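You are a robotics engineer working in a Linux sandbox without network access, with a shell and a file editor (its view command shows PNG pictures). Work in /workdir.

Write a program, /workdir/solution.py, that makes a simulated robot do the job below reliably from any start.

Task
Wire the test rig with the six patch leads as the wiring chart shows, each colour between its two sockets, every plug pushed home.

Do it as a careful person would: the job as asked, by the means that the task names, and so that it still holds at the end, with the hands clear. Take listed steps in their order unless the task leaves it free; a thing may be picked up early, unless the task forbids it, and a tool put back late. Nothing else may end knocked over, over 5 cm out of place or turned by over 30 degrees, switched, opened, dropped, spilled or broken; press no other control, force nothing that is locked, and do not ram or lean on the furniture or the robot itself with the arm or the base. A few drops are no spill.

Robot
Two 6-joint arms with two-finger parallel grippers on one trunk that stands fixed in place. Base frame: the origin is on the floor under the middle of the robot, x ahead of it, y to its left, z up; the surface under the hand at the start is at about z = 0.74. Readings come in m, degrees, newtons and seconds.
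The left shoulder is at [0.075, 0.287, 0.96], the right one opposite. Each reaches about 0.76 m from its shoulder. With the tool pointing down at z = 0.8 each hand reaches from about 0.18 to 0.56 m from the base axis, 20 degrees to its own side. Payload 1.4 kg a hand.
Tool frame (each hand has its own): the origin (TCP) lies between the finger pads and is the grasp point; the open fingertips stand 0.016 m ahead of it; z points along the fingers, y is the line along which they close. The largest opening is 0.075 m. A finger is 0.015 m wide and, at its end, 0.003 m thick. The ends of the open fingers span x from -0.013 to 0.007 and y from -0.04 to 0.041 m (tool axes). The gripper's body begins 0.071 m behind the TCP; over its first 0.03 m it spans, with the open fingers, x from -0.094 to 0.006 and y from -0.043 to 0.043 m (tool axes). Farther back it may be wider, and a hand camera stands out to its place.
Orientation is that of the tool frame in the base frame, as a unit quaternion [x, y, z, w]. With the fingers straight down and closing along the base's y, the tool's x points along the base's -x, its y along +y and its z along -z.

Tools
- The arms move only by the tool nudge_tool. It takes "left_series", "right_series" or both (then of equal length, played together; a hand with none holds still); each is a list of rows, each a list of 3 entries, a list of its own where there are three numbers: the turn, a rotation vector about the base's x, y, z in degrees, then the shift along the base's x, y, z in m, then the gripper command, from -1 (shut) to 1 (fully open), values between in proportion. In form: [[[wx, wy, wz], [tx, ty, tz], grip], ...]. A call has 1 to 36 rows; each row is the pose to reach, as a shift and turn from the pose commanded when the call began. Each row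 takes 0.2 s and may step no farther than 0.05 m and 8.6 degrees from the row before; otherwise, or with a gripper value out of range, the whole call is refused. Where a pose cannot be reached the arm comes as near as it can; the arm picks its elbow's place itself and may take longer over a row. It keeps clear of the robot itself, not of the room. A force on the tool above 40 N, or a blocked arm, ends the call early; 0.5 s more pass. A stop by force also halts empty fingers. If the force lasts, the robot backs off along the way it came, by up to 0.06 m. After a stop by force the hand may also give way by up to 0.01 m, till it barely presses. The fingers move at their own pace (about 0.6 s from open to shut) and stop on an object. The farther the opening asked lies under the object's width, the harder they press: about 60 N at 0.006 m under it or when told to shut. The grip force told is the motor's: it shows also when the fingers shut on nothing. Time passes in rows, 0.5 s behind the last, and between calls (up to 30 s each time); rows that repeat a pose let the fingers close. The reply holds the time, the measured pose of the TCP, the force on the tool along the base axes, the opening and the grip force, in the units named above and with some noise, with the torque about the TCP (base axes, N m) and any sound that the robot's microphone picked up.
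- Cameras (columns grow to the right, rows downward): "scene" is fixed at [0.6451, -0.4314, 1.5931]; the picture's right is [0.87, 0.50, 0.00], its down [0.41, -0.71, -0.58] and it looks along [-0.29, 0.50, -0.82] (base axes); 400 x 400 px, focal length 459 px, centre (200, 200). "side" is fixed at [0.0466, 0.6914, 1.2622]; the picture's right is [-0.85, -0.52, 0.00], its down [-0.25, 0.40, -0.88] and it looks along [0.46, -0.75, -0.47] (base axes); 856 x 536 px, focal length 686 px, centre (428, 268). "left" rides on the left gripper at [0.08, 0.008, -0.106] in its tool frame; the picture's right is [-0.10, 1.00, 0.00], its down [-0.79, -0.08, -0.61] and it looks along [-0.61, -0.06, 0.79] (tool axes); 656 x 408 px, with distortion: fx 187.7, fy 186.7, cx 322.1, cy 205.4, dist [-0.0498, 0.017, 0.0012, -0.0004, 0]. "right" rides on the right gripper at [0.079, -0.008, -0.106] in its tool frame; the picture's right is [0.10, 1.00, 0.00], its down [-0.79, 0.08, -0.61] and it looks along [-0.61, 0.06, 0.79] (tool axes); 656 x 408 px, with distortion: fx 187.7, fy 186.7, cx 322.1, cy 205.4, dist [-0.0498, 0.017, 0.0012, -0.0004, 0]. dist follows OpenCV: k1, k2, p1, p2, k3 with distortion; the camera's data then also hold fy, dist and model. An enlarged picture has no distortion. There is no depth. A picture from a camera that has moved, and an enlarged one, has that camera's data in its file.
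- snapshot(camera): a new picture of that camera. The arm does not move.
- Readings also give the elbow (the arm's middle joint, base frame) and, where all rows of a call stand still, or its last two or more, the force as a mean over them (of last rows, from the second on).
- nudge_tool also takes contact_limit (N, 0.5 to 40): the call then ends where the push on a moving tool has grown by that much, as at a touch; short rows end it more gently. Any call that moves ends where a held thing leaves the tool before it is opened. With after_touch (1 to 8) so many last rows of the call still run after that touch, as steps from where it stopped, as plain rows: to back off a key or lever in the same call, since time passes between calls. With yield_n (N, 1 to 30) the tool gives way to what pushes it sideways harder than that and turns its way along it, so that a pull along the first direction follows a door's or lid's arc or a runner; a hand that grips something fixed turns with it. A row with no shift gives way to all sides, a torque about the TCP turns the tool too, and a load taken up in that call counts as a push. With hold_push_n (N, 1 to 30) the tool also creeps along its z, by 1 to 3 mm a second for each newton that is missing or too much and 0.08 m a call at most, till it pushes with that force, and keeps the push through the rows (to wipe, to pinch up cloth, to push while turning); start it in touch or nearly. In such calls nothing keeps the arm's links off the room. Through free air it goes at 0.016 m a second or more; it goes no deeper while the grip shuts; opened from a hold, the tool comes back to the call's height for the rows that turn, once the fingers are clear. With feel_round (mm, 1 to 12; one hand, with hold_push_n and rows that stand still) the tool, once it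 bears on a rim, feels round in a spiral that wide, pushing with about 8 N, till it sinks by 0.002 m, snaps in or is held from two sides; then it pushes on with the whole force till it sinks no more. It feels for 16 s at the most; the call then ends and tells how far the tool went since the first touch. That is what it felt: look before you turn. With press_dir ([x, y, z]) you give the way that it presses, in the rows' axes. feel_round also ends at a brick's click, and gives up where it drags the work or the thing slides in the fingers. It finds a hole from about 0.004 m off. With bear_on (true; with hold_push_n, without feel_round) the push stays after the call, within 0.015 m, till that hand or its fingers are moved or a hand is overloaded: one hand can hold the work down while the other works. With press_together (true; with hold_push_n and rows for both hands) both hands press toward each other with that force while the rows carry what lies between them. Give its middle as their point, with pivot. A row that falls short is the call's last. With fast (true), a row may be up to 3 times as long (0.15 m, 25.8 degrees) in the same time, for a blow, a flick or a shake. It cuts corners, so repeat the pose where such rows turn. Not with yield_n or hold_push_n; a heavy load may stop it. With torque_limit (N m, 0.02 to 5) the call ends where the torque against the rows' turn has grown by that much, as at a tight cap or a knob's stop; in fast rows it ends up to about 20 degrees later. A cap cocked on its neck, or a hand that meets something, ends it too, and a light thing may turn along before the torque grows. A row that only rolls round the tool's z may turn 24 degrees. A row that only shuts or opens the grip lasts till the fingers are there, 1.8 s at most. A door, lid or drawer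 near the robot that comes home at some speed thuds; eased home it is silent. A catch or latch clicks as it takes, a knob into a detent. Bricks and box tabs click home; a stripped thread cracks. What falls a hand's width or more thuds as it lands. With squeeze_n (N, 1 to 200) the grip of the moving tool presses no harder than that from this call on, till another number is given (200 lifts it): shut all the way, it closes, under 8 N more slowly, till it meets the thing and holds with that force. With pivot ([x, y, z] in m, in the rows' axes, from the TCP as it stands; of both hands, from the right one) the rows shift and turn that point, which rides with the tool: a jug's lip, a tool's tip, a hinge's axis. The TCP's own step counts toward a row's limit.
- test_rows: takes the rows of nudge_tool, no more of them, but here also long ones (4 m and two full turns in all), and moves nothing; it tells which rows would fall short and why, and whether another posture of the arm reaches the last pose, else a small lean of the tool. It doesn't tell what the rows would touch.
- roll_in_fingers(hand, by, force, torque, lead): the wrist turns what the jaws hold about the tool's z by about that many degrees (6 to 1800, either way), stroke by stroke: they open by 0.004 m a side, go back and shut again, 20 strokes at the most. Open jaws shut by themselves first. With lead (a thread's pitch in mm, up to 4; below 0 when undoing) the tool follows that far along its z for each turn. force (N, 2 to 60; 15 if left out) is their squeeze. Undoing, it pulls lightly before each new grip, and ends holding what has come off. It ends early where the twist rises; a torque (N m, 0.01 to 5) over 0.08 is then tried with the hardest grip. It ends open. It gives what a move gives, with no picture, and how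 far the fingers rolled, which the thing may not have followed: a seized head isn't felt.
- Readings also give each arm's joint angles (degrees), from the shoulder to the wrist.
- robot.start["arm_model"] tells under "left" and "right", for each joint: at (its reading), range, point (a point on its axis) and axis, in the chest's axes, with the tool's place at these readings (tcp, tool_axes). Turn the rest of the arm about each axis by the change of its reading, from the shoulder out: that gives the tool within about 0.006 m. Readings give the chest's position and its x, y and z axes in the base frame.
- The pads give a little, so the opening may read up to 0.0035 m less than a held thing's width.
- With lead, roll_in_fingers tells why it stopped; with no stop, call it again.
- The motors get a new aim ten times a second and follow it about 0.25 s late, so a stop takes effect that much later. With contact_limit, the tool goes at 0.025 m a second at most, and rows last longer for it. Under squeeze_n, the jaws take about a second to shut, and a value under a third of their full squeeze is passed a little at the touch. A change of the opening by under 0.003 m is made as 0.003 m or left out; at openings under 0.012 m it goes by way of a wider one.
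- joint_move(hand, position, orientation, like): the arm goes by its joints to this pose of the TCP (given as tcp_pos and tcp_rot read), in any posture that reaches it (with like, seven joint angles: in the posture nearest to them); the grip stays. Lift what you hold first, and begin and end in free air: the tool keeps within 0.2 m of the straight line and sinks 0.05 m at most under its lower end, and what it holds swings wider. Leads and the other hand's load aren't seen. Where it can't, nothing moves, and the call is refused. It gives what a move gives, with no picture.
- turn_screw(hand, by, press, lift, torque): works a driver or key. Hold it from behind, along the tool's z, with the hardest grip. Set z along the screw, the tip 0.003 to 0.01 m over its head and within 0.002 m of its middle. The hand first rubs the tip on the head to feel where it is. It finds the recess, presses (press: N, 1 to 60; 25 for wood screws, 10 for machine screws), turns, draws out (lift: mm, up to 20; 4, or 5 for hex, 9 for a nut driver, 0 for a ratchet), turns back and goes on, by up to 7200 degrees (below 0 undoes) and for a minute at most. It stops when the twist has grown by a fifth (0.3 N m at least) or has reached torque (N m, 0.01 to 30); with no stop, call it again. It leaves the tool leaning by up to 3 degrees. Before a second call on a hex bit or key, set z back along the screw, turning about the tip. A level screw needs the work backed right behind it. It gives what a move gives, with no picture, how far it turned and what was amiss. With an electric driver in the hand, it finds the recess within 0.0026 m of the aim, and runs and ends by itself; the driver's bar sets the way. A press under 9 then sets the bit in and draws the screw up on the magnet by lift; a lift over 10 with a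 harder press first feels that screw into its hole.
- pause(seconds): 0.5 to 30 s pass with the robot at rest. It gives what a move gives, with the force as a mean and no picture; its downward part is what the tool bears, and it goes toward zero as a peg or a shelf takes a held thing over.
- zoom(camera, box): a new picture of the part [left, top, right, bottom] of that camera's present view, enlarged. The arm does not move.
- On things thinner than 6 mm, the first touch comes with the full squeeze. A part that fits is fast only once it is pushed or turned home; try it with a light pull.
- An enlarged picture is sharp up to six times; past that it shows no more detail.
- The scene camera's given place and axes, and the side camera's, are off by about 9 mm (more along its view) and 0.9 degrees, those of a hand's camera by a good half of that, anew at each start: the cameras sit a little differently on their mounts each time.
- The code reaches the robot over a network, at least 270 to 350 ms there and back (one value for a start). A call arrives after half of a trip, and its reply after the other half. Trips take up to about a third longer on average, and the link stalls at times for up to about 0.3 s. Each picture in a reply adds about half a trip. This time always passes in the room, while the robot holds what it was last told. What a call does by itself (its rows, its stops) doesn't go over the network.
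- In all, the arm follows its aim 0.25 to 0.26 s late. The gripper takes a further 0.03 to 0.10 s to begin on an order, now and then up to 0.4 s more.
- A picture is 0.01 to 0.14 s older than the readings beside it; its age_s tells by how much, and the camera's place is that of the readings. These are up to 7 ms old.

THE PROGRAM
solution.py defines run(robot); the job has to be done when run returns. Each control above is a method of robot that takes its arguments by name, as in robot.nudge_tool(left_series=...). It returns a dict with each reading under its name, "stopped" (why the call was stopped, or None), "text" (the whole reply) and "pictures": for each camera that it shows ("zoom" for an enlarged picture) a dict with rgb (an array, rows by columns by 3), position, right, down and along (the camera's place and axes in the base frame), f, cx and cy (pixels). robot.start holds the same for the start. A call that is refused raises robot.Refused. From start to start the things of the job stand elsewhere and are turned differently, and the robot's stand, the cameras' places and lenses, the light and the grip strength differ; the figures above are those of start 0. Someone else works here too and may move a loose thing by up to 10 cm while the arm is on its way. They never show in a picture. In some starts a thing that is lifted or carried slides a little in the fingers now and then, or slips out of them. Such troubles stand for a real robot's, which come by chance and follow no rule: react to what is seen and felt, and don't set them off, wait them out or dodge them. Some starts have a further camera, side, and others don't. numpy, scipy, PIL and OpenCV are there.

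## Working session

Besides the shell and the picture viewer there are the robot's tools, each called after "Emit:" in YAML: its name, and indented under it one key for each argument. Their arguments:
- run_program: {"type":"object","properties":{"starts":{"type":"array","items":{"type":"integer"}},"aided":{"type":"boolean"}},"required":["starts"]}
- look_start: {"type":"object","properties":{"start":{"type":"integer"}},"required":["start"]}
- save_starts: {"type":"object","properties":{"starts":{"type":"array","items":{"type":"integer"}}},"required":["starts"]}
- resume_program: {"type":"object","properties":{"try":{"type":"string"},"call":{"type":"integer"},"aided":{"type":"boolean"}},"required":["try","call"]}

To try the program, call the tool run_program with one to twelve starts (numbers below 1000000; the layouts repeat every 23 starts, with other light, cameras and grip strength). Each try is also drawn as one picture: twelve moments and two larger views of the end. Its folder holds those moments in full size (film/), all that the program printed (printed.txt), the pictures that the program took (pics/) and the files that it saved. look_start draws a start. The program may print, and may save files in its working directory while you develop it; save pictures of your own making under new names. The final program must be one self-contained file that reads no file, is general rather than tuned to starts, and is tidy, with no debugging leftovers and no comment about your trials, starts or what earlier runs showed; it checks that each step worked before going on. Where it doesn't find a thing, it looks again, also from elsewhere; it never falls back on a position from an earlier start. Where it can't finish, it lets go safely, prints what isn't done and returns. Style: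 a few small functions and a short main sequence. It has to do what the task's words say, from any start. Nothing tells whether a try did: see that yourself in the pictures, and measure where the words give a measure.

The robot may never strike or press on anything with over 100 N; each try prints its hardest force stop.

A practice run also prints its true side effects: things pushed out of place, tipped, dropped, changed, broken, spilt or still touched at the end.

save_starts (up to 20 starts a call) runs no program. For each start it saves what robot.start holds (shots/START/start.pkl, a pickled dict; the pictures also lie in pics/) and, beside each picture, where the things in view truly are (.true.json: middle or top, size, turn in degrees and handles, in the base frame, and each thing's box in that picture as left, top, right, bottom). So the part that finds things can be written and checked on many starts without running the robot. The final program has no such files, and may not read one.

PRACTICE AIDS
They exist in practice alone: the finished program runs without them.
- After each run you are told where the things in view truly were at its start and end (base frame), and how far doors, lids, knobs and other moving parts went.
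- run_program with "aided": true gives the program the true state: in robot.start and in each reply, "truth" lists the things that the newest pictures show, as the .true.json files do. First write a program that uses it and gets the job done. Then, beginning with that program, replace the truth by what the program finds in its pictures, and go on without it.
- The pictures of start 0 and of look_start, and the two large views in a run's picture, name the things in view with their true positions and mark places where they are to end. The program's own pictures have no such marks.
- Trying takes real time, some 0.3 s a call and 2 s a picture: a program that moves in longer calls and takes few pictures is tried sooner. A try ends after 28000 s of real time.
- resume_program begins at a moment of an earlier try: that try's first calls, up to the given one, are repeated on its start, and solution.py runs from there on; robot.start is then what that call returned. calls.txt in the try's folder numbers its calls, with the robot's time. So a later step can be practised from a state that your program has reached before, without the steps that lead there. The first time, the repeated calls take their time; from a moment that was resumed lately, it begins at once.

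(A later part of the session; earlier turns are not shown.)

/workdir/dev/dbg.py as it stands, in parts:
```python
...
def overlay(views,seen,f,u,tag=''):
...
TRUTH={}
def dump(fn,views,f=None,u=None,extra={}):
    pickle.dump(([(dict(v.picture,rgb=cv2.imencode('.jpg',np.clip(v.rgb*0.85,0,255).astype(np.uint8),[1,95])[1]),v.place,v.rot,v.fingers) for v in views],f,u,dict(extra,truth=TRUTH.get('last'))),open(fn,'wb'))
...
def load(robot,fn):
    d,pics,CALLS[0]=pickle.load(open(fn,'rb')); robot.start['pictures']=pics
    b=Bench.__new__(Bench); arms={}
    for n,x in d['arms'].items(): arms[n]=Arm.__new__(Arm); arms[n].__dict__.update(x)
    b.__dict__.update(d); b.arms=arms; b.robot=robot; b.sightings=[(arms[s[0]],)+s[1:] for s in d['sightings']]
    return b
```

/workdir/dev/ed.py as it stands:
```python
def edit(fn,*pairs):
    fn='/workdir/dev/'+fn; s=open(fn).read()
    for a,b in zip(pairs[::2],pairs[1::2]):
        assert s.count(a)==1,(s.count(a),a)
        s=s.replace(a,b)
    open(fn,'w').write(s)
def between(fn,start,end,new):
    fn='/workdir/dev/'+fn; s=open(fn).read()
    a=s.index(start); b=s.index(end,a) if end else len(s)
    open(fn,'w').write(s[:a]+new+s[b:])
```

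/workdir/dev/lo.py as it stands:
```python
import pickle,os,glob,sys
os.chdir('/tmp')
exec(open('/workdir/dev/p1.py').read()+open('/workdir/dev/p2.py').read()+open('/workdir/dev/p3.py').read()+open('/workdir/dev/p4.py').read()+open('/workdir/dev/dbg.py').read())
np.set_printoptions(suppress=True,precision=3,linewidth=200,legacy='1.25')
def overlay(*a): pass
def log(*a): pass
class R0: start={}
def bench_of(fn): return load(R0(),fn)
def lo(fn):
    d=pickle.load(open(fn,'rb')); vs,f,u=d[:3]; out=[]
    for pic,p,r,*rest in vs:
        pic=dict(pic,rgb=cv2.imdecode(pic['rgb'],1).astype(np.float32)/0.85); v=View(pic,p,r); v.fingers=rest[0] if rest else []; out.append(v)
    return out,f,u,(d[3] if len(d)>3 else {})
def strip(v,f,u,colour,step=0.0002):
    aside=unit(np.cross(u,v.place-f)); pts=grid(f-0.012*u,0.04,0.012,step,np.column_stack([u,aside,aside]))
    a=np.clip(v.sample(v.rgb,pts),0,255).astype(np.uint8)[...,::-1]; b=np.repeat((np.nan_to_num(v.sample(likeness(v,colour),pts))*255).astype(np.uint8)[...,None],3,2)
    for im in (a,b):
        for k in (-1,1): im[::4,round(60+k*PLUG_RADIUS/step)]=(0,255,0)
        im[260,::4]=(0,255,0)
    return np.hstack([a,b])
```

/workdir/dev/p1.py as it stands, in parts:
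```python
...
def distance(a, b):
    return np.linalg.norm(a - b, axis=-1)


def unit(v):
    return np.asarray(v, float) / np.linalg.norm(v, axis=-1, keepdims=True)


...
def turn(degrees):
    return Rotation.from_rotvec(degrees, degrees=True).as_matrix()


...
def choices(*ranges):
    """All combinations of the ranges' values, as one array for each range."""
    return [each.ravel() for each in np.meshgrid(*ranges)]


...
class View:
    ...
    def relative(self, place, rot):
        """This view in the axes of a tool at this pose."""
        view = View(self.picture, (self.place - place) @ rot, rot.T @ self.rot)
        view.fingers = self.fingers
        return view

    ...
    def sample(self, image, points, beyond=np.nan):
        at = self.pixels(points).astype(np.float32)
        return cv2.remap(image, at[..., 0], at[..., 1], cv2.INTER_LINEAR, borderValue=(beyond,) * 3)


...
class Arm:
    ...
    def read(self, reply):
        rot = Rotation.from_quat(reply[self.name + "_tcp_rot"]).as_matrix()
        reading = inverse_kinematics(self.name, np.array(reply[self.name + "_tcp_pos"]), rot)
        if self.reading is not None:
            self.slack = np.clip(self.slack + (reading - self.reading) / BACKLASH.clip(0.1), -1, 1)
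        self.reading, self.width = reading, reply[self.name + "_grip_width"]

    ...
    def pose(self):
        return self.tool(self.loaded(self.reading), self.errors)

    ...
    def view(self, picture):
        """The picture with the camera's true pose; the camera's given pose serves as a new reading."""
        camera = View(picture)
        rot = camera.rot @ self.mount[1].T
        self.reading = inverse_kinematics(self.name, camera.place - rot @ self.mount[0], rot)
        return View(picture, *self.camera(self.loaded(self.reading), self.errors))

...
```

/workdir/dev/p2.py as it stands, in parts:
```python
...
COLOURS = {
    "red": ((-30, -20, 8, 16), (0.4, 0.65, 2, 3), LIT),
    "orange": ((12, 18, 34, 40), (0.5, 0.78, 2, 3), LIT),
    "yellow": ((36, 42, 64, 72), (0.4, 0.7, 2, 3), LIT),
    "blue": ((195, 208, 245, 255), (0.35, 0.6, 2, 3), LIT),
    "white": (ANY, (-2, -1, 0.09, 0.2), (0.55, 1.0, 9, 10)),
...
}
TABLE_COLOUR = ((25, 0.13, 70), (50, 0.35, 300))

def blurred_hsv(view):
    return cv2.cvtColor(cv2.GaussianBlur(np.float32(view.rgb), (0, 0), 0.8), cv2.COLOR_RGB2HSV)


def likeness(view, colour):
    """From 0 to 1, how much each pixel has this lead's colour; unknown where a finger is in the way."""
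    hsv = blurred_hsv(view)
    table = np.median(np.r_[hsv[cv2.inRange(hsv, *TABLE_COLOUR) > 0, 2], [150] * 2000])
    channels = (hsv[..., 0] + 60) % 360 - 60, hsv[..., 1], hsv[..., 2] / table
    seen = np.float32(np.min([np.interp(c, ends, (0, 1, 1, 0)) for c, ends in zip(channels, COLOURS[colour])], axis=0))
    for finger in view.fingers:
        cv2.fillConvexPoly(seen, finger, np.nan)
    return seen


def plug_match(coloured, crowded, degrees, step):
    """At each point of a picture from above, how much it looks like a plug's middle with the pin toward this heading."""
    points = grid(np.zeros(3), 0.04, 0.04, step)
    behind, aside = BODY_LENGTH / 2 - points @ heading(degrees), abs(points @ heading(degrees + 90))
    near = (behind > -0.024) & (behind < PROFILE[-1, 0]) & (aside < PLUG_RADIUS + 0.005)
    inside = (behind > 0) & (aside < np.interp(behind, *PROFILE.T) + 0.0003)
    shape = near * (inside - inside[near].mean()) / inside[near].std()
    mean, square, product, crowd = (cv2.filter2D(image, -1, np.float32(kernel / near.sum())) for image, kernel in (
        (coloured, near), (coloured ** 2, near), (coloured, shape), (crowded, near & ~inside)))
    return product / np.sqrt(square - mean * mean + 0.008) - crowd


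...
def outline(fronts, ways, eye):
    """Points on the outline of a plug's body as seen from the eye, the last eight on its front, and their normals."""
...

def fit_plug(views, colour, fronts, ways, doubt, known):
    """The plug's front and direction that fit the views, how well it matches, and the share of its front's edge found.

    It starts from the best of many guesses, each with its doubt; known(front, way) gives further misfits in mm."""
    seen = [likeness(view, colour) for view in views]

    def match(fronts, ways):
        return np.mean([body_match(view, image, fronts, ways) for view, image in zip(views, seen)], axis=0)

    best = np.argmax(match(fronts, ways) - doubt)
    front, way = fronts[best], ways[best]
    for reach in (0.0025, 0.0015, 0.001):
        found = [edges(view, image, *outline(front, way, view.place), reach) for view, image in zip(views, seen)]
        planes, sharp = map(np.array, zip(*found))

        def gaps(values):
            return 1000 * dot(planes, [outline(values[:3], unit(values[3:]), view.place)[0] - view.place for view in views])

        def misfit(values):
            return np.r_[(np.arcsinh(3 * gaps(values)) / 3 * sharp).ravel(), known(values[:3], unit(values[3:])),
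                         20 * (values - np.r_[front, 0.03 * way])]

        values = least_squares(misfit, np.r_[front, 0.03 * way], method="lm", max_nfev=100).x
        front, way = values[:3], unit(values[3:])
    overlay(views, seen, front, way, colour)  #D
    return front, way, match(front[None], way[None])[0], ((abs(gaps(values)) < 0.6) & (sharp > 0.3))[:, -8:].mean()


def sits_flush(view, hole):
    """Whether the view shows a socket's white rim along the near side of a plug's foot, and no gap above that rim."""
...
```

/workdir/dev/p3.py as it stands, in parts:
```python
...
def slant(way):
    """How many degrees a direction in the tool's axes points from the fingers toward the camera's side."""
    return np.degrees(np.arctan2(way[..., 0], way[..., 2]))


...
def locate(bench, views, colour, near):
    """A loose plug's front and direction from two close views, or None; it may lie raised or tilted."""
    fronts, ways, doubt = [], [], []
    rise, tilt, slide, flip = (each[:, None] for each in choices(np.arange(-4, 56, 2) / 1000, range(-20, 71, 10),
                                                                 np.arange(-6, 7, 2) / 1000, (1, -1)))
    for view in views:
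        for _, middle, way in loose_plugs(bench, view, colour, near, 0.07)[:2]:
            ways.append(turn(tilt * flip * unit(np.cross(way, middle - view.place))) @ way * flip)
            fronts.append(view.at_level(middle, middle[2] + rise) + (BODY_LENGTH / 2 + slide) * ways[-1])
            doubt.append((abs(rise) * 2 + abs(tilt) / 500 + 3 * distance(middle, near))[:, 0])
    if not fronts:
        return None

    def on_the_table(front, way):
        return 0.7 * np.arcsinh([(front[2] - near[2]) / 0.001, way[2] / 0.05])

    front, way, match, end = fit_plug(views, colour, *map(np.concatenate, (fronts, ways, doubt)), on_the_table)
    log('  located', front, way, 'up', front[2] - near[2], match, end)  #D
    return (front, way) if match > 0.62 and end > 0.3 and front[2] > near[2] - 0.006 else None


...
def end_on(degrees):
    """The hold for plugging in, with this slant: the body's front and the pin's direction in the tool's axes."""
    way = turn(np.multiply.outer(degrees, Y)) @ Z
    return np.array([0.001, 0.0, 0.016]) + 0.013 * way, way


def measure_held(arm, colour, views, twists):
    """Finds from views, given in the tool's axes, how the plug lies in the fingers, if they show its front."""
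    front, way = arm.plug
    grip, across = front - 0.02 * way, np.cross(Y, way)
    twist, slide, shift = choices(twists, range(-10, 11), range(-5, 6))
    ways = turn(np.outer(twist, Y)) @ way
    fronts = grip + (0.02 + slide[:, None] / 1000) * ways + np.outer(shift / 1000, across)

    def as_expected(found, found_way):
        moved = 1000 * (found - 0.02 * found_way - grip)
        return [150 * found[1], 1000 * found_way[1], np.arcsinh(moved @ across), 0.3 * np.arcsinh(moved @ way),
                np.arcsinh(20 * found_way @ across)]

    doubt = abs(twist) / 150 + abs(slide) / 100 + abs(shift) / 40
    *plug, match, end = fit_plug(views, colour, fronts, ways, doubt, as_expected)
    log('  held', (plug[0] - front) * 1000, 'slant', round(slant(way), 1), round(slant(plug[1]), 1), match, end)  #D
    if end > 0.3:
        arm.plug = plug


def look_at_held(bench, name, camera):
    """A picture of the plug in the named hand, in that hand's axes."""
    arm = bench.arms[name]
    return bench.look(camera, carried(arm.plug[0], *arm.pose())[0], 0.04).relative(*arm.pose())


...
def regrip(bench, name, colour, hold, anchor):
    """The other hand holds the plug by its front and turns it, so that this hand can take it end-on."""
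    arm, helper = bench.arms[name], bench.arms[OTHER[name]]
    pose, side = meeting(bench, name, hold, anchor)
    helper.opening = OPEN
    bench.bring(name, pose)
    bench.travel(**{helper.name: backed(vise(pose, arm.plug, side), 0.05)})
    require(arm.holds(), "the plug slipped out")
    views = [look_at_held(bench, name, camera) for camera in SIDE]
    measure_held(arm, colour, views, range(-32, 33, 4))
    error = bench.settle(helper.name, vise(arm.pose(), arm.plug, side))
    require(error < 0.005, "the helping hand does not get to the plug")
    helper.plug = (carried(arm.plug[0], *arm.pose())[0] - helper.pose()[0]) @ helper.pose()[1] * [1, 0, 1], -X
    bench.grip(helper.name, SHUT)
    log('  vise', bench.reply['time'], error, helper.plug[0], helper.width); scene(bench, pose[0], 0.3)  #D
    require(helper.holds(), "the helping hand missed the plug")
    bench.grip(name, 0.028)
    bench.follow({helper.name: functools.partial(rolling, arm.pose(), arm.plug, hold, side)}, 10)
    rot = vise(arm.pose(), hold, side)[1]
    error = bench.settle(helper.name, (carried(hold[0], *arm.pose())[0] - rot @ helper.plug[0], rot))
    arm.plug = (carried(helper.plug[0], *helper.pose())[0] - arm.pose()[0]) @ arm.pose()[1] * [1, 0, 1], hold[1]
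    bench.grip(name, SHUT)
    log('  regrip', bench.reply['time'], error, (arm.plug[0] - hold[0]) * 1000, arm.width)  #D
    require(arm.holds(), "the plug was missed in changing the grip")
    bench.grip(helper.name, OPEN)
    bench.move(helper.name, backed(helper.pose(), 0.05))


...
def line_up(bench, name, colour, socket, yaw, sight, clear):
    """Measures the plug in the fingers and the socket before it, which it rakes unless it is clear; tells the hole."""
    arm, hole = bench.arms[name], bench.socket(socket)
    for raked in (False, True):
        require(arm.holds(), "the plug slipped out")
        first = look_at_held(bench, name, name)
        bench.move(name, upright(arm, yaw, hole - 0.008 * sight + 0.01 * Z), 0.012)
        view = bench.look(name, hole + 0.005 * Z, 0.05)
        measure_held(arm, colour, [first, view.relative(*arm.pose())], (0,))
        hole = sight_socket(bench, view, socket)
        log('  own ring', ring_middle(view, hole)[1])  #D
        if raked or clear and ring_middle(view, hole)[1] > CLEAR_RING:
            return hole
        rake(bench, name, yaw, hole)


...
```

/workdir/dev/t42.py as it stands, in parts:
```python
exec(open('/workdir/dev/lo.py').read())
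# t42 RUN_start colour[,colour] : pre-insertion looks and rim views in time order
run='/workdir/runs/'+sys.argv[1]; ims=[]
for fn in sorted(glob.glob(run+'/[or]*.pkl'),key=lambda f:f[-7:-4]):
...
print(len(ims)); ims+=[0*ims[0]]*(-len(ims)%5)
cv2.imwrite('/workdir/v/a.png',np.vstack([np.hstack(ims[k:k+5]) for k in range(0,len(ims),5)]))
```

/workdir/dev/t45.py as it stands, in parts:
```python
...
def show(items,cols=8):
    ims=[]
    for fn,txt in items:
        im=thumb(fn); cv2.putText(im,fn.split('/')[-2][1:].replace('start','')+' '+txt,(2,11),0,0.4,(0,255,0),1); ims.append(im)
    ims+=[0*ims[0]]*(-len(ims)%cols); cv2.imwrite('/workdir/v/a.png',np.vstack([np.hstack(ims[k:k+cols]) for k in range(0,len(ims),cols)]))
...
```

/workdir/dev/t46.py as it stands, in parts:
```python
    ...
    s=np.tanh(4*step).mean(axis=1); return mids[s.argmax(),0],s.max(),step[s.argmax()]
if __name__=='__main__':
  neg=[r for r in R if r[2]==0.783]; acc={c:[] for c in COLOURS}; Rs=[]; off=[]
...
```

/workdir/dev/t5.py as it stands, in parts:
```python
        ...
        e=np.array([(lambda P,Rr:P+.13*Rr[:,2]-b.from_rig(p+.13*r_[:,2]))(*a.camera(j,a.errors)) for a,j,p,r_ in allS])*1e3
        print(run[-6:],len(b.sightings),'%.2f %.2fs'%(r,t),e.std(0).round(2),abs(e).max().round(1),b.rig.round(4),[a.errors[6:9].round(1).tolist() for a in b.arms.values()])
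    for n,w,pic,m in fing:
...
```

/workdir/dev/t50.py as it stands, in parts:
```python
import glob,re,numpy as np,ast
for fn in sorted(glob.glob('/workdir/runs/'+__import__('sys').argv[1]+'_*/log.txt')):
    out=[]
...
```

```bash
cd /workdir; cat > dev/t51.py <<'E'
exec(open('/workdir/dev/lo.py').read())
# dataset of line-up measurements: views, result, prior
def dataset(pattern):
    out=[]
    for run in sorted(glob.glob('/workdir/runs/'+pattern)):
        if not os.path.exists(run+'/log.txt'): continue
        held=[l for l in open(run+'/log.txt') if l.startswith('  held')]; k=0
        for fn in sorted(glob.glob(run+'/o*.pkl')):
            vs,f,u,ex=lo(fn)
            if f is None or np.linalg.norm(f)>0.15: continue
            l=held[k]; k+=1; d=np.array(eval(l[l.index('['):l.index(']')+1]))/1000; s=float(l.split('slant')[1].split()[0])
            out.append((fn,ex['colour'],np.linalg.norm(vs[-1].place-vs[0].place)<0.02,f-d,turn(s*Y)@Z,f,u,float(l.split()[-2]),float(l.split()[-1])))
    return out
if not os.path.exists('/tmp/held.pkl'): pickle.dump(dataset('03[24]_*'),open('/tmp/held.pkl','wb'))
D=pickle.load(open('/tmp/held.pkl','rb'))
def thumb(v,f,u,marks=(),step=0.00025,seen=None):
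    aside=unit(np.cross(u,v.place-f)); a=np.arange(0.024,-0.02,-step); b=np.arange(-0.011,0.011,step)
    pts=f+a[:,None,None]*u+b[None,:,None]*aside
    im=np.clip(np.nan_to_num(v.sample(v.rgb,pts)),0,255).astype(np.uint8)[...,::-1].copy() if seen is None else np.repeat((np.nan_to_num(v.sample(seen,pts),nan=0.3)*255).astype(np.uint8)[...,None],3,2)
    for (g,w),col in marks:
        for p in outline(g,w,v.place)[0][[0,4,12,16,24,26,27,28,29,31]]:
            n=np.cross(u,aside); r=p-v.place; q=v.place+r*((f-v.place)@n)/(r@n)-f
            cv2.circle(im,(int((q@aside+0.011)/step),int((0.024-q@u)/step)),1,col,-1)
    return im
def sheet(ims,cols=18):
    ims=list(ims); ims+=[0*ims[0]]*(-len(ims)%cols); cv2.imwrite('/workdir/v/a.png',np.vstack([np.hstack(ims[k:k+cols]) for k in range(0,len(ims),cols)]))
if __name__=='__main__' and len(sys.argv)>1:
    for c in COLOURS:
        for lu in (True,False):
            e=np.array([np.r_[(r[5]-r[3])@r[4]*1000,(r[5]-r[3])[1]*1000,r[7],r[8]] for r in D if r[1]==c and r[2]==lu])
            print(c,lu,len(e),'slide',np.percentile(e[:,0],[0,5,50,95,100]).round(1),'y',np.percentile(abs(e[:,1]),[50,95,100]).round(1),'match',np.percentile(e[:,2],[5,50]).round(2),'end',np.percentile(e[:,3],[5,50]).round(2))
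    ims=[]
    for r in [r for r in D if r[1]=='white' and r[2]][::2][:54]:
        vs=lo(r[0])[0]
        ims+=[thumb(v,*end_on(slant(r[4])),[((r[5],r[6]),(0,255,0))]) for v in vs]
    sheet(ims)
E
python3 dev/t51.py x
```

```text
red True 60 slide [-4.7 -1.8  0.1  2.4  3. ] y [0.4 1.5 2. ] match [0.08 0.4 ] end [0.56 1.  ]
red False 46 slide [-2.2 -1.4 -0.1  4.5  5.3] y [0.4 1.3 3.3] match [0.37 0.47] end [0.5  0.69]
orange True 51 slide [-4.4 -1.5  0.3  4.2  5. ] y [0.4 1.9 2.3] match [0.2  0.41] end [0.5 1. ]
orange False 48 slide [-3.  -1.4  0.4  4.6  7.9] y [0.7 2.5 2.7] match [0.22 0.41] end [0.46 0.59]
yellow True 49 slide [-4.2 -2.4 -0.4  2.2  3.4] y [0.5 1.3 1.6] match [0.18 0.33] end [0.86 1.  ]
yellow False 49 slide [-12.4  -2.6  -0.4   1.1   1.7] y [0.6 1.4 2.4] match [0.38 0.54] end [0.5  0.62]
blue True 63 slide [-2.5 -1.6  0.5  4.5 10.9] y [0.5 1.4 2.3] match [0.17 0.33] end [0.47 1.  ]
blue False 48 slide [-2.5 -1.3  0.7  3.1  5.4] y [0.7 2.3 4. ] match [0.31 0.4 ] end [0.5  0.62]
white True 104 slide [-9.6 -3.5 -0.  14.1 18.4] y [0.5 1.7 3.3] match [-0.26 -0.05] end [0.07 0.56]
white False 59 slide [-4.4 -1.7  0.9  2.8  3.7] y [0.7 1.6 1.9] match [-0.13  0.14] end [0.19 0.5 ]
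black True 55 slide [-2.8 -1.7 -0.   3.1 11.4] y [0.4 1.5 1.7] match [0.13 0.28] end [0.31 0.88]
black False 49 slide [-3.3 -1.4  0.2  1.7  2.2] y [0.5 1.4 1.8] match [0.34 0.47] end [0.44 0.62]
```

View /workdir/v/a.png

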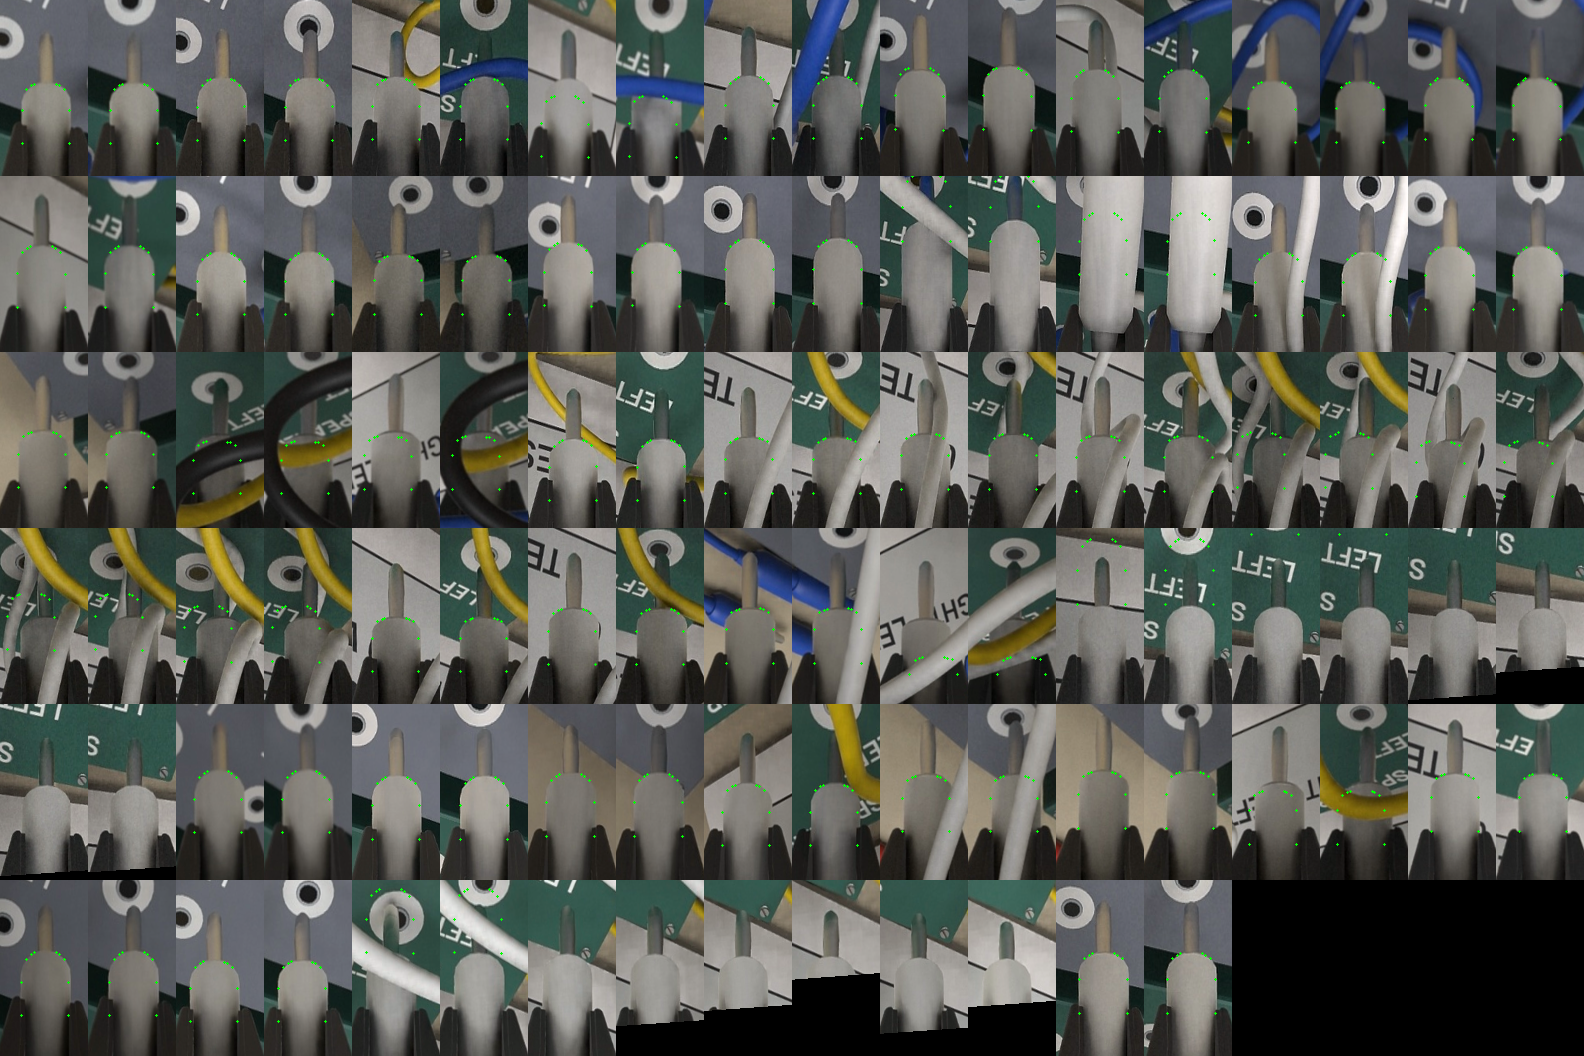

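```bash
cd /workdir/dev; cat > /tmp/e3.py <<'E'
import sys; sys.path.insert(0,'/workdir/dev')
from ed import *
between('p2.py','def likeness(','def plug_match','''def unhidden(view, image):
    """The image with unknown values where a finger is in the way."""
    image = np.float32(image)
    for finger in view.fingers:
        cv2.fillConvexPoly(image, finger, np.nan)
    return image


def likeness(view, colour):
    """From 0 to 1, how much each pixel has this lead's colour."""
    hsv = blurred_hsv(view)
    table = np.median(np.r_[hsv[cv2.inRange(hsv, *TABLE_COLOUR) > 0, 2], [150] * 2000])
    channels = (hsv[..., 0] + 60) % 360 - 60, hsv[..., 1], hsv[..., 2] / table
    return unhidden(view, np.min([np.interp(c, ends, (0, 1, 1, 0)) for c, ends in zip(channels, COLOURS[colour])], axis=0))


def likeness_to(view, points):
    """From 0 to 1, how much each pixel has the tint and shade that the picture shows at these points."""
    logs = np.log(cv2.GaussianBlur(np.float32(view.rgb), (0, 0), 1.2) + 10)
    gaps = logs - np.median(view.sample(logs, points[None], 0)[0], axis=0)
    shade = gaps.mean(axis=2)
    return unhidden(view, np.exp(-(distance(gaps, shade[..., None]) / TINT) ** 2 - (shade / SHADE) ** 2))


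''')
edit('p2.py','def fit_plug(views, colour, fronts, ways, doubt, known):','def fit_plug(views, seen, fronts, ways, doubt, known):',
'''    seen = [likeness(view, colour) for view in views]

    def match''','''    def match''',"overlay(views, seen, front, way, colour)  #D","overlay(views, seen, front, way, TRUTH['colour'])  #D",
"TABLE_COLOUR = ((25","TINT, SHADE = 0.08, 0.55\nTABLE_COLOUR = ((25")
edit('p3.py','''    front, way, match, end = fit_plug(views, colour, *map''','''    seen = [likeness(view, colour) for view in views]
    TRUTH['colour'] = colour  #D
    front, way, match, end = fit_plug(views, seen, *map''')
between('p3.py','def measure_held','def look_at_held','''def measure_held(arm, colour, views, expected, twists):
    """Finds from views, given in the tool's axes, how the plug lies in the fingers, if they show its front.

    A white plug looks grey in the hand's shade, so it is told by the colour that its middle has in each view."""
    front, way = expected
    grip, across = front - 0.02 * way, np.cross(Y, way)
    twist, slide, shift = choices(twists, range(-10, 11), range(-5, 6))
    ways = turn(np.outer(twist, Y)) @ way
    fronts = grip + (0.02 + slide[:, None] / 1000) * ways + np.outer(shift / 1000, across)
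    middle = front - np.outer(np.linspace(0.003, 0.015, 9), way)
    seen = [likeness_to(view, middle) if colour == "white" else likeness(view, colour) for view in views]

    def as_expected(found, found_way):
        moved = 1000 * (found - 0.02 * found_way - grip)
        return [150 * found[1], 1000 * found_way[1], np.arcsinh(moved @ across), 0.3 * np.arcsinh(moved @ way),
                np.arcsinh(20 * found_way @ across)]

    TRUTH['colour'] = colour  #D
    doubt = abs(twist) / 150 + abs(slide) / 60 + abs(shift) / 40
    *plug, match, end = fit_plug(views, seen, fronts, ways, doubt, as_expected)
    log('  held', (plug[0] - front) * 1000, 'slant', round(slant(way), 1), round(slant(plug[1]), 1), match, end); TRUTH['held'] = (*plug, match, end)  #D
    if end > 0.3:
        arm.plug = plug


''')
edit('p3.py','measure_held(arm, colour, views, range(-32, 33, 4))','measure_held(arm, colour, views, arm.plug, range(-32, 33, 4))',
'view.relative(*arm.pose())], (0,))','view.relative(*arm.pose())], end_on(slant(arm.plug[1])), (0,))')
E
python3 /tmp/e3.py; cat > t52.py <<'E'
import sys; args=sys.argv[1:]; sys.argv[1:]=[]
exec(open('/workdir/dev/t51.py').read())
class A: pass
col,lu=args[0],args[1]=='1'
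if len(args)>2: TINT,SHADE=map(float,args[2:4])
res=[]
for r in [r for r in D if r[1] in col.split(',') and r[2]==lu]:
    vs=lo(r[0])[0]; ex=end_on(slant(r[4])) if lu else (r[3],r[4])
    measure_held(A(),r[1],vs,ex,(0,) if lu else range(-32,33,4)); f,u,m,e=TRUTH['held']
    res.append((r,vs,ex,f,u,m,e,(f-ex[0])@ex[1]*1000,distance(f,r[5])*1000))
e=np.array([x[5:] for x in res]); print(len(e),'match',np.percentile(e[:,0],[0,5,25,50]).round(2),'end',np.percentile(e[:,1],[0,5,25,50]).round(2),'slide',np.percentile(e[:,2],[0,5,50,95,100]).round(1),'vs old',np.percentile(e[:,3],[50,75,90]).round(1))
ims=[]
for r,vs,ex,f,u,m,e,s,d in sorted(res,key=lambda x:-abs(x[7])-(0 if lu else x[8]))[:36]:
    for k,v in enumerate(vs):
        im=thumb(v,*ex,[((f,u),(0,255,0))]+([] if lu else [((r[5],r[6]),(0,0,255))])); cv2.putText(im,'%.2f %.2f'%(m,e) if k else '%.1f'%s,(1,172),0,0.4,(0,255,255),1); ims.append(im)
sheet(ims)
E
cd ..; python3 dev/t52.py white 1
```

```text
104 match [-0.27 -0.17 -0.05  0.04] end [0.   0.13 0.44 0.69] slide [-6.  -2.2  0.   4.  12.2] vs old [ 1.4  3.9 23.8]
```

View /workdir/v/a.png

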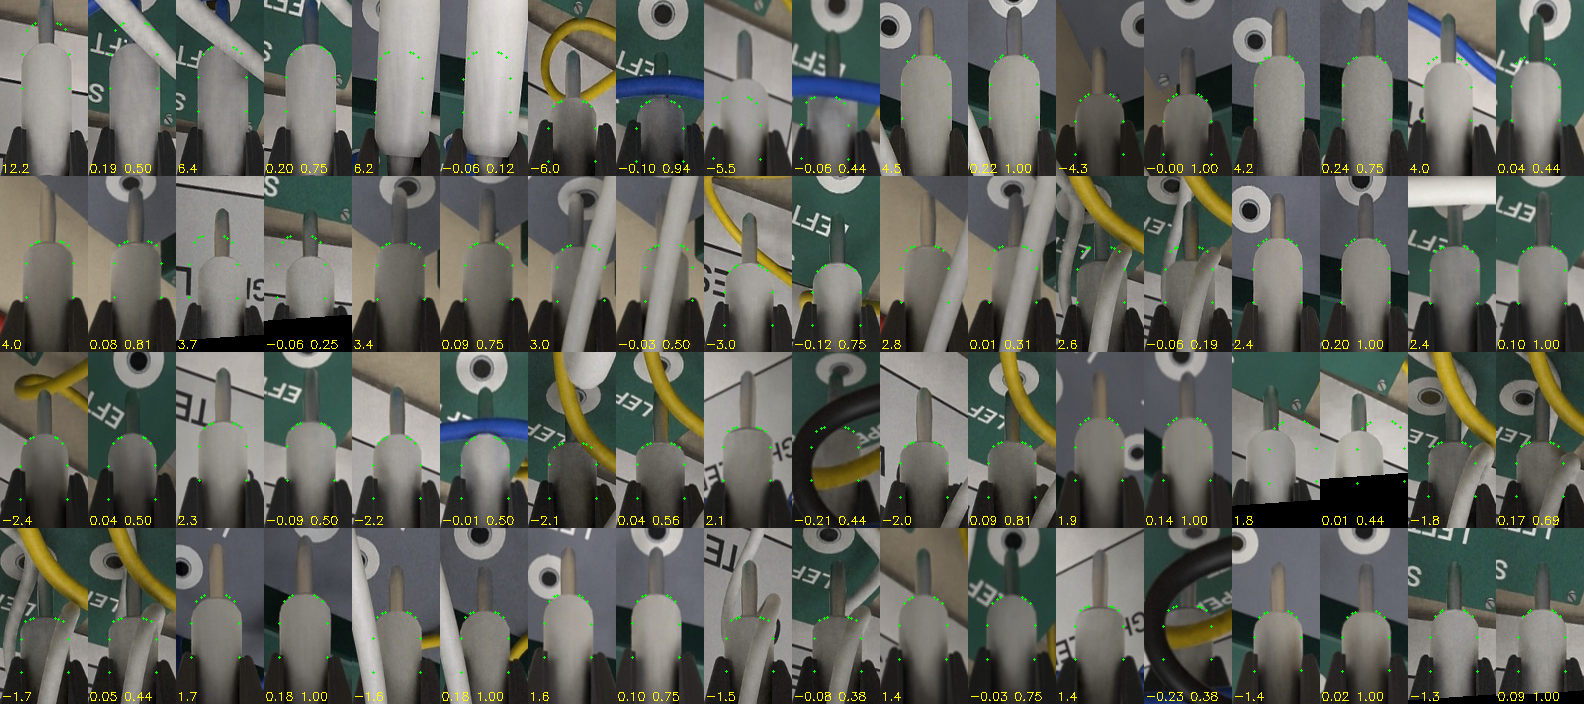

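```bash
cd /workdir; python3 dev/t52.py red,orange,yellow,blue,black 1; python3 -c "
import cv2; cv2.imwrite('v/c.png',cv2.imread('v/a.png')[:352])"; python3 dev/t52.py white 0; python3 -c "
import cv2,numpy as np
a,b=cv2.imread('v/c.png'),cv2.imread('v/a.png'); cv2.imwrite('v/a.png',np.vstack([a,b]))"
```

```text
278 match [-0.1   0.13  0.25  0.34] end [0.12 0.49 0.88 1.  ] slide [-5.4 -2.5  0.3  4.1 12.2] vs old [0.8 1.3 1.9]
59 match [-0.04 -0.02  0.06  0.11] end [0.   0.25 0.38 0.5 ] slide [-4.9 -2.6 -0.2  3.   4.5] vs old [1.4 2.4 3.3]
```

View /workdir/v/a.png

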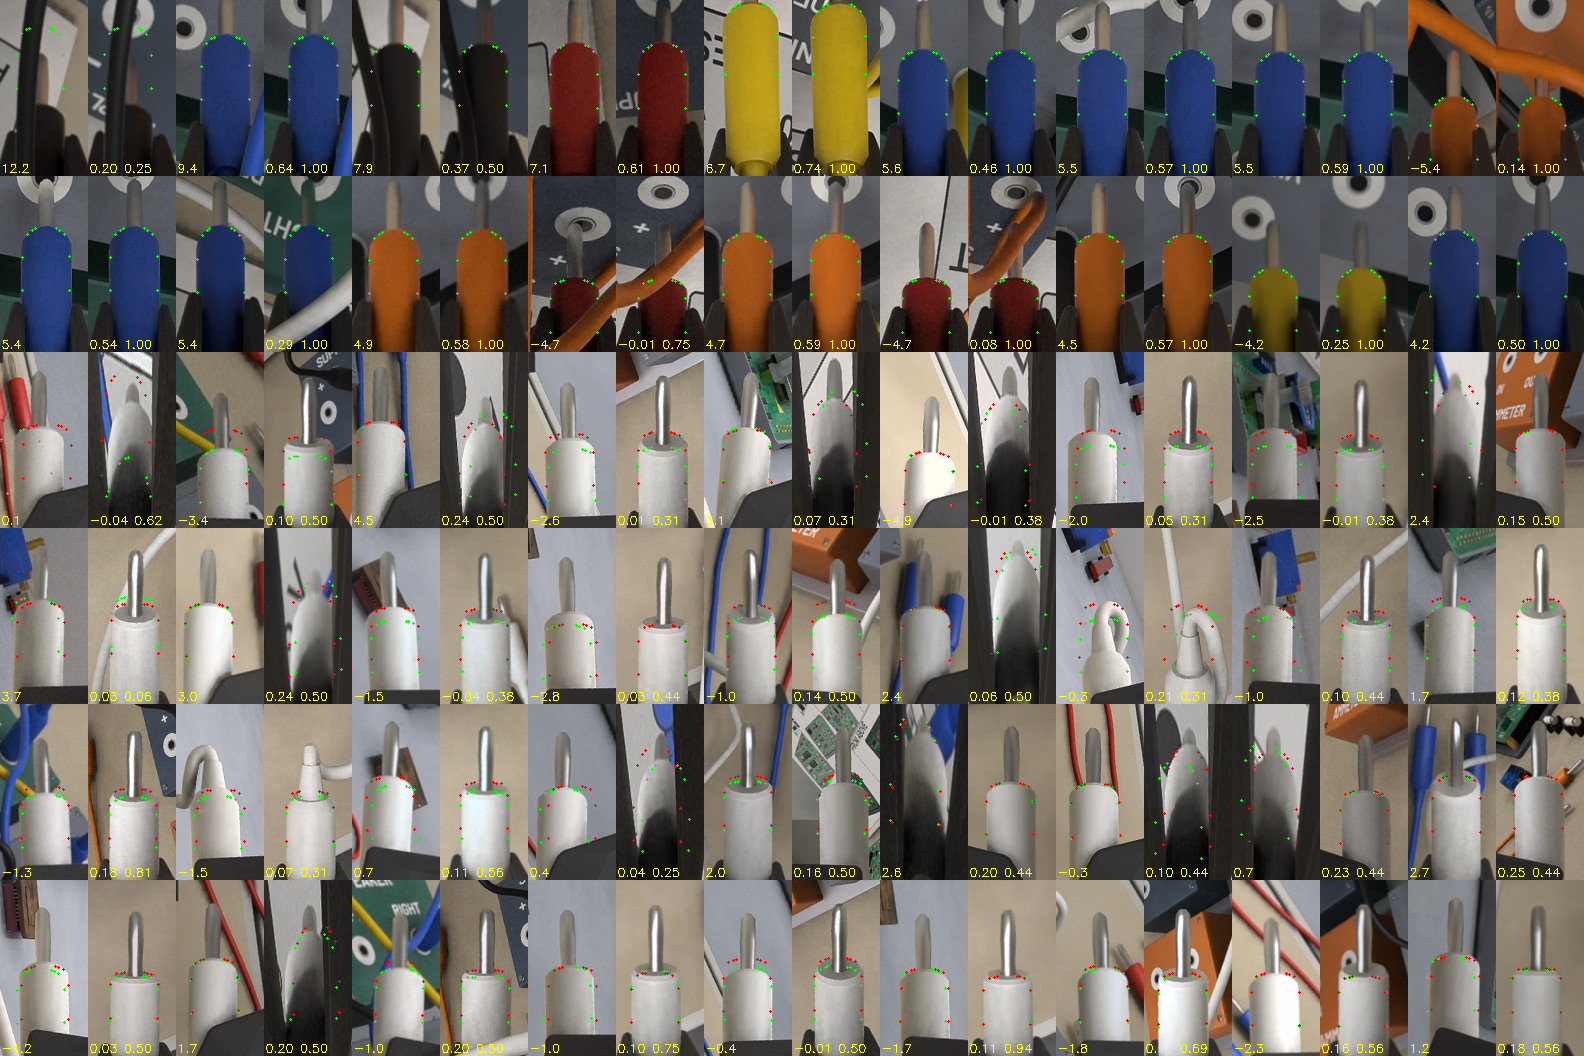

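```bash
cd /workdir; cat > dev/t53.py <<'E'
import sys; args=sys.argv[1:]; sys.argv[1:]=[]
exec(open('/workdir/dev/t45.py').read())
items=[]
for run in sorted(glob.glob('/workdir/runs/'+args[0]+'_*')):
    fs=sorted(glob.glob(run+'/r*.pkl')); n=[int(f[-7:-4]) for f in fs]; res=[]
    for f in fs:
        (v,),h,u,ex=lo(f); ok=sits_flush(v,h); res.append((f,ok,*TRUTH['rim']))
    for k in range(len(fs)-2):
        if n[k+2]==n[k]+2 and not any(r[1] for r in res[k:k+3]): items+=[(r[0],'%.2f %.1f'%r[2:]) for r in res[k:k+3]]
print(len(items)//3); show(items,9)
E
python3 dev/t53.py 034
```

```text
7
```

View /workdir/v/a.png

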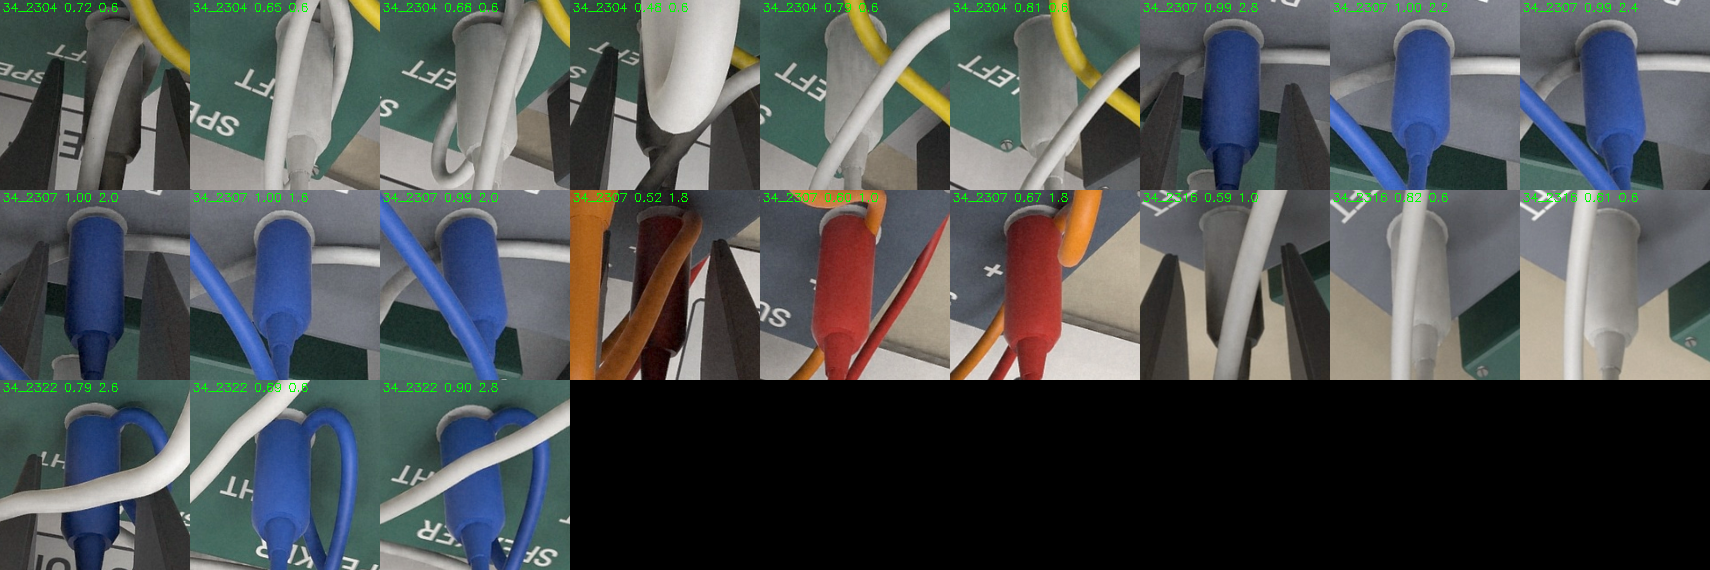

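```bash
cd /workdir; cat > dev/t54.py <<'E'
import sys,glob,re,cv2,numpy as np
# scene pictures at setbacks: the scene shot taken right after the SETBACK log line
ims=[]
for run in sorted(glob.glob('/workdir/runs/'+sys.argv[1]+'_*')):
    shot=0; L=open(run+'/log.txt').read().split('\n')
    for i,l in enumerate(L):
        if l.startswith(('  located','  held','  rim','  lay out','  vise')) or l.startswith('STATE') and 'surveyed' not in l: shot+=1
        if l.startswith('SETBACK'):
            shot+=1; im=cv2.imread(run+'/o%03d_scene.jpg'%shot)
            if im is None: print('missing',run,shot); continue
            im=cv2.resize(im,(520,520)); cv2.putText(im,run[-4:]+l[7:],(2,14),0,0.5,(0,255,0),1); ims.append(im)
            if len(sys.argv)>2 and sys.argv[2] in l:
                k=max(j for j in range(i) if L[j].startswith('== ')); print(run[-4:]); print('\n'.join(x[:130] for x in L[k:i]))
ims+=[0*ims[0]]*(-len(ims)%3); cv2.imwrite('/workdir/v/a.png',np.vstack([np.hstack(ims[k:k+3]) for k in range(0,len(ims),3)]))
E
python3 dev/t54.py 034 "no loose"; python3 dev/t54.py 034 "missed" | grep -v option
```

```text
2306
== 890.6 blue speaker right right 0.2144 30 200 [0.5703, -0.0468, 0.7762]
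2307
== 1752.1 red supply + right 0.3248 35 200 [0.5638, 0.0206, 0.7765]
2315
== 581.3 white speaker left left 0.0806 20 140 [0.4618, -0.0471, 0.7759]
  option 0.6157 [0.343, 0.0389] [0.34, 0.94] left 0.9503
  located [0.3464, 0.0509, 0.7461] [0.3113, 0.9502, -0.0172] up 0.0004 0.6067 0.75
  option 0.6676 [0.3595, 0.1744] [0.17, 0.98] left 1.0
  option 0.6078 [0.3115, -0.1436] [-0.98, -0.17] left 0.4157
  option 0.6033 [0.34, 0.0379] [0.17, 0.98] left 0.7641
  located [0.2958, -0.1206, 0.7459] [-0.2774, -0.9607, -0.0022] up 0.0001 0.1762 0.1875
  located [0.3466, 0.052, 0.7467] [0.3198, 0.9466, -0.0409] up 0.001 0.4667 0.25
2302
== 875.5 orange 5 V left 0.0735 20 150 [0.4356, 0.023, 0.7781]
  located [0.5645, 0.2422, 0.7481] [0.9998, -0.0191, -0.0072] up 0.0 0.9544 1.0
  shut 894.5 left -64.5878 [0.0008] [-0.757, 0.7997, 1.1479] 0.0106
  lay out left [0.3159, 0.1] [0.0, 1.0] 0.0973 [0.3275, 0.0402, 1.1174] [-0.248, 0.9686, 0.0187] [-0.095, 0.9188, -0.383]
  lay down left 0.1329 [0.3009, 0.08, 0.748] [-0.0, -1.0, -0.0]
  located [0.3188, 0.0539, 0.7478] [0.0043, -1.0, -0.0007] up -0.0002 0.9582 1.0
  shut 931.8 left -64.9573 [0.0012] [-0.5602, 0.3927, 1.9801] 0.0104
  lay out left [0.3159, 0.1] [0.0, 1.0] 0.0308 [0.3176, 0.0381, 1.1145] [-0.1014, 0.9921, 0.0731] [0.066, 0.9446, -0.3214]
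  lay down left 0.1316 [0.3009, 0.08, 0.748] [-0.0, -1.0, -0.0]
  located [0.3104, 0.0871, 0.75] [0.5648, -0.8246, -0.0319] up 0.002 0.8255 1.0
NOTE 966.6 stopped in row 1 (left hand): the force on the tool passed its limit at 41 N (the readings are from after the stop); th
  shut 968.6 left -63.173 [0.0016] [2.5827, -3.4622, 9.2362] 0.001
2315
== 884.4 blue speaker right right 0.0604 20 210 [0.4608, -0.0911, 0.7759]
  located [0.2734, -0.1028, 0.7464] [-0.9624, 0.271, -0.0177] up 0.0006 0.9694 0.875
  shut 908.5 right 93.9835 [0.0027] [-0.302, -0.3161, 5.9975] 0.009
NOTE 910.3 stopped in row 3 (right hand): the held thing left the tool; the commanded pose is now the measured one ['stopped in ro
2317
== 133.7 yellow video right 0.0562 20 210 [0.5025, -0.0625, 0.776]
  located [0.3434, -0.1547, 0.7461] [-0.2433, -0.9699, -0.0044] up 0.0002 0.9732 1.0
  shut 161.1 right 89.7471 [0.0023] [-1.6474, -0.6179, -0.3958] 0.0104
  lay out right [0.3825, -0.1625] [-0.0, -1.0] 0.1446 [0.3631, -0.0999, 1.1112] [0.1695, -0.9855, 0.0027] [-0.1736, 0.9848, -0.0]
  meeting 0.1212 [0.5025, -0.0625, 0.822] [0.34, -0.08, 0.9] [0.4821, 0.4045, -0.7771] 1
  held [-12.4285, 2.4019, 0.2395] slant 89.7 89.3 0.0794 0.5
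  vise 191.6 [0.003] [0.0008, 0.0, 0.0236] 0.0
2317
== 211.2 yellow video right 0.0702 20 210 [0.5025, -0.0625, 0.776]
  located [0.3703, -0.1081, 0.7463] [-0.0338, -0.9994, -0.0126] up 0.0005 0.9187 1.0
  shut 236.8 right 89.2806 [0.0037] [5.9021, 2.7432, 10.1845] 0.0
```

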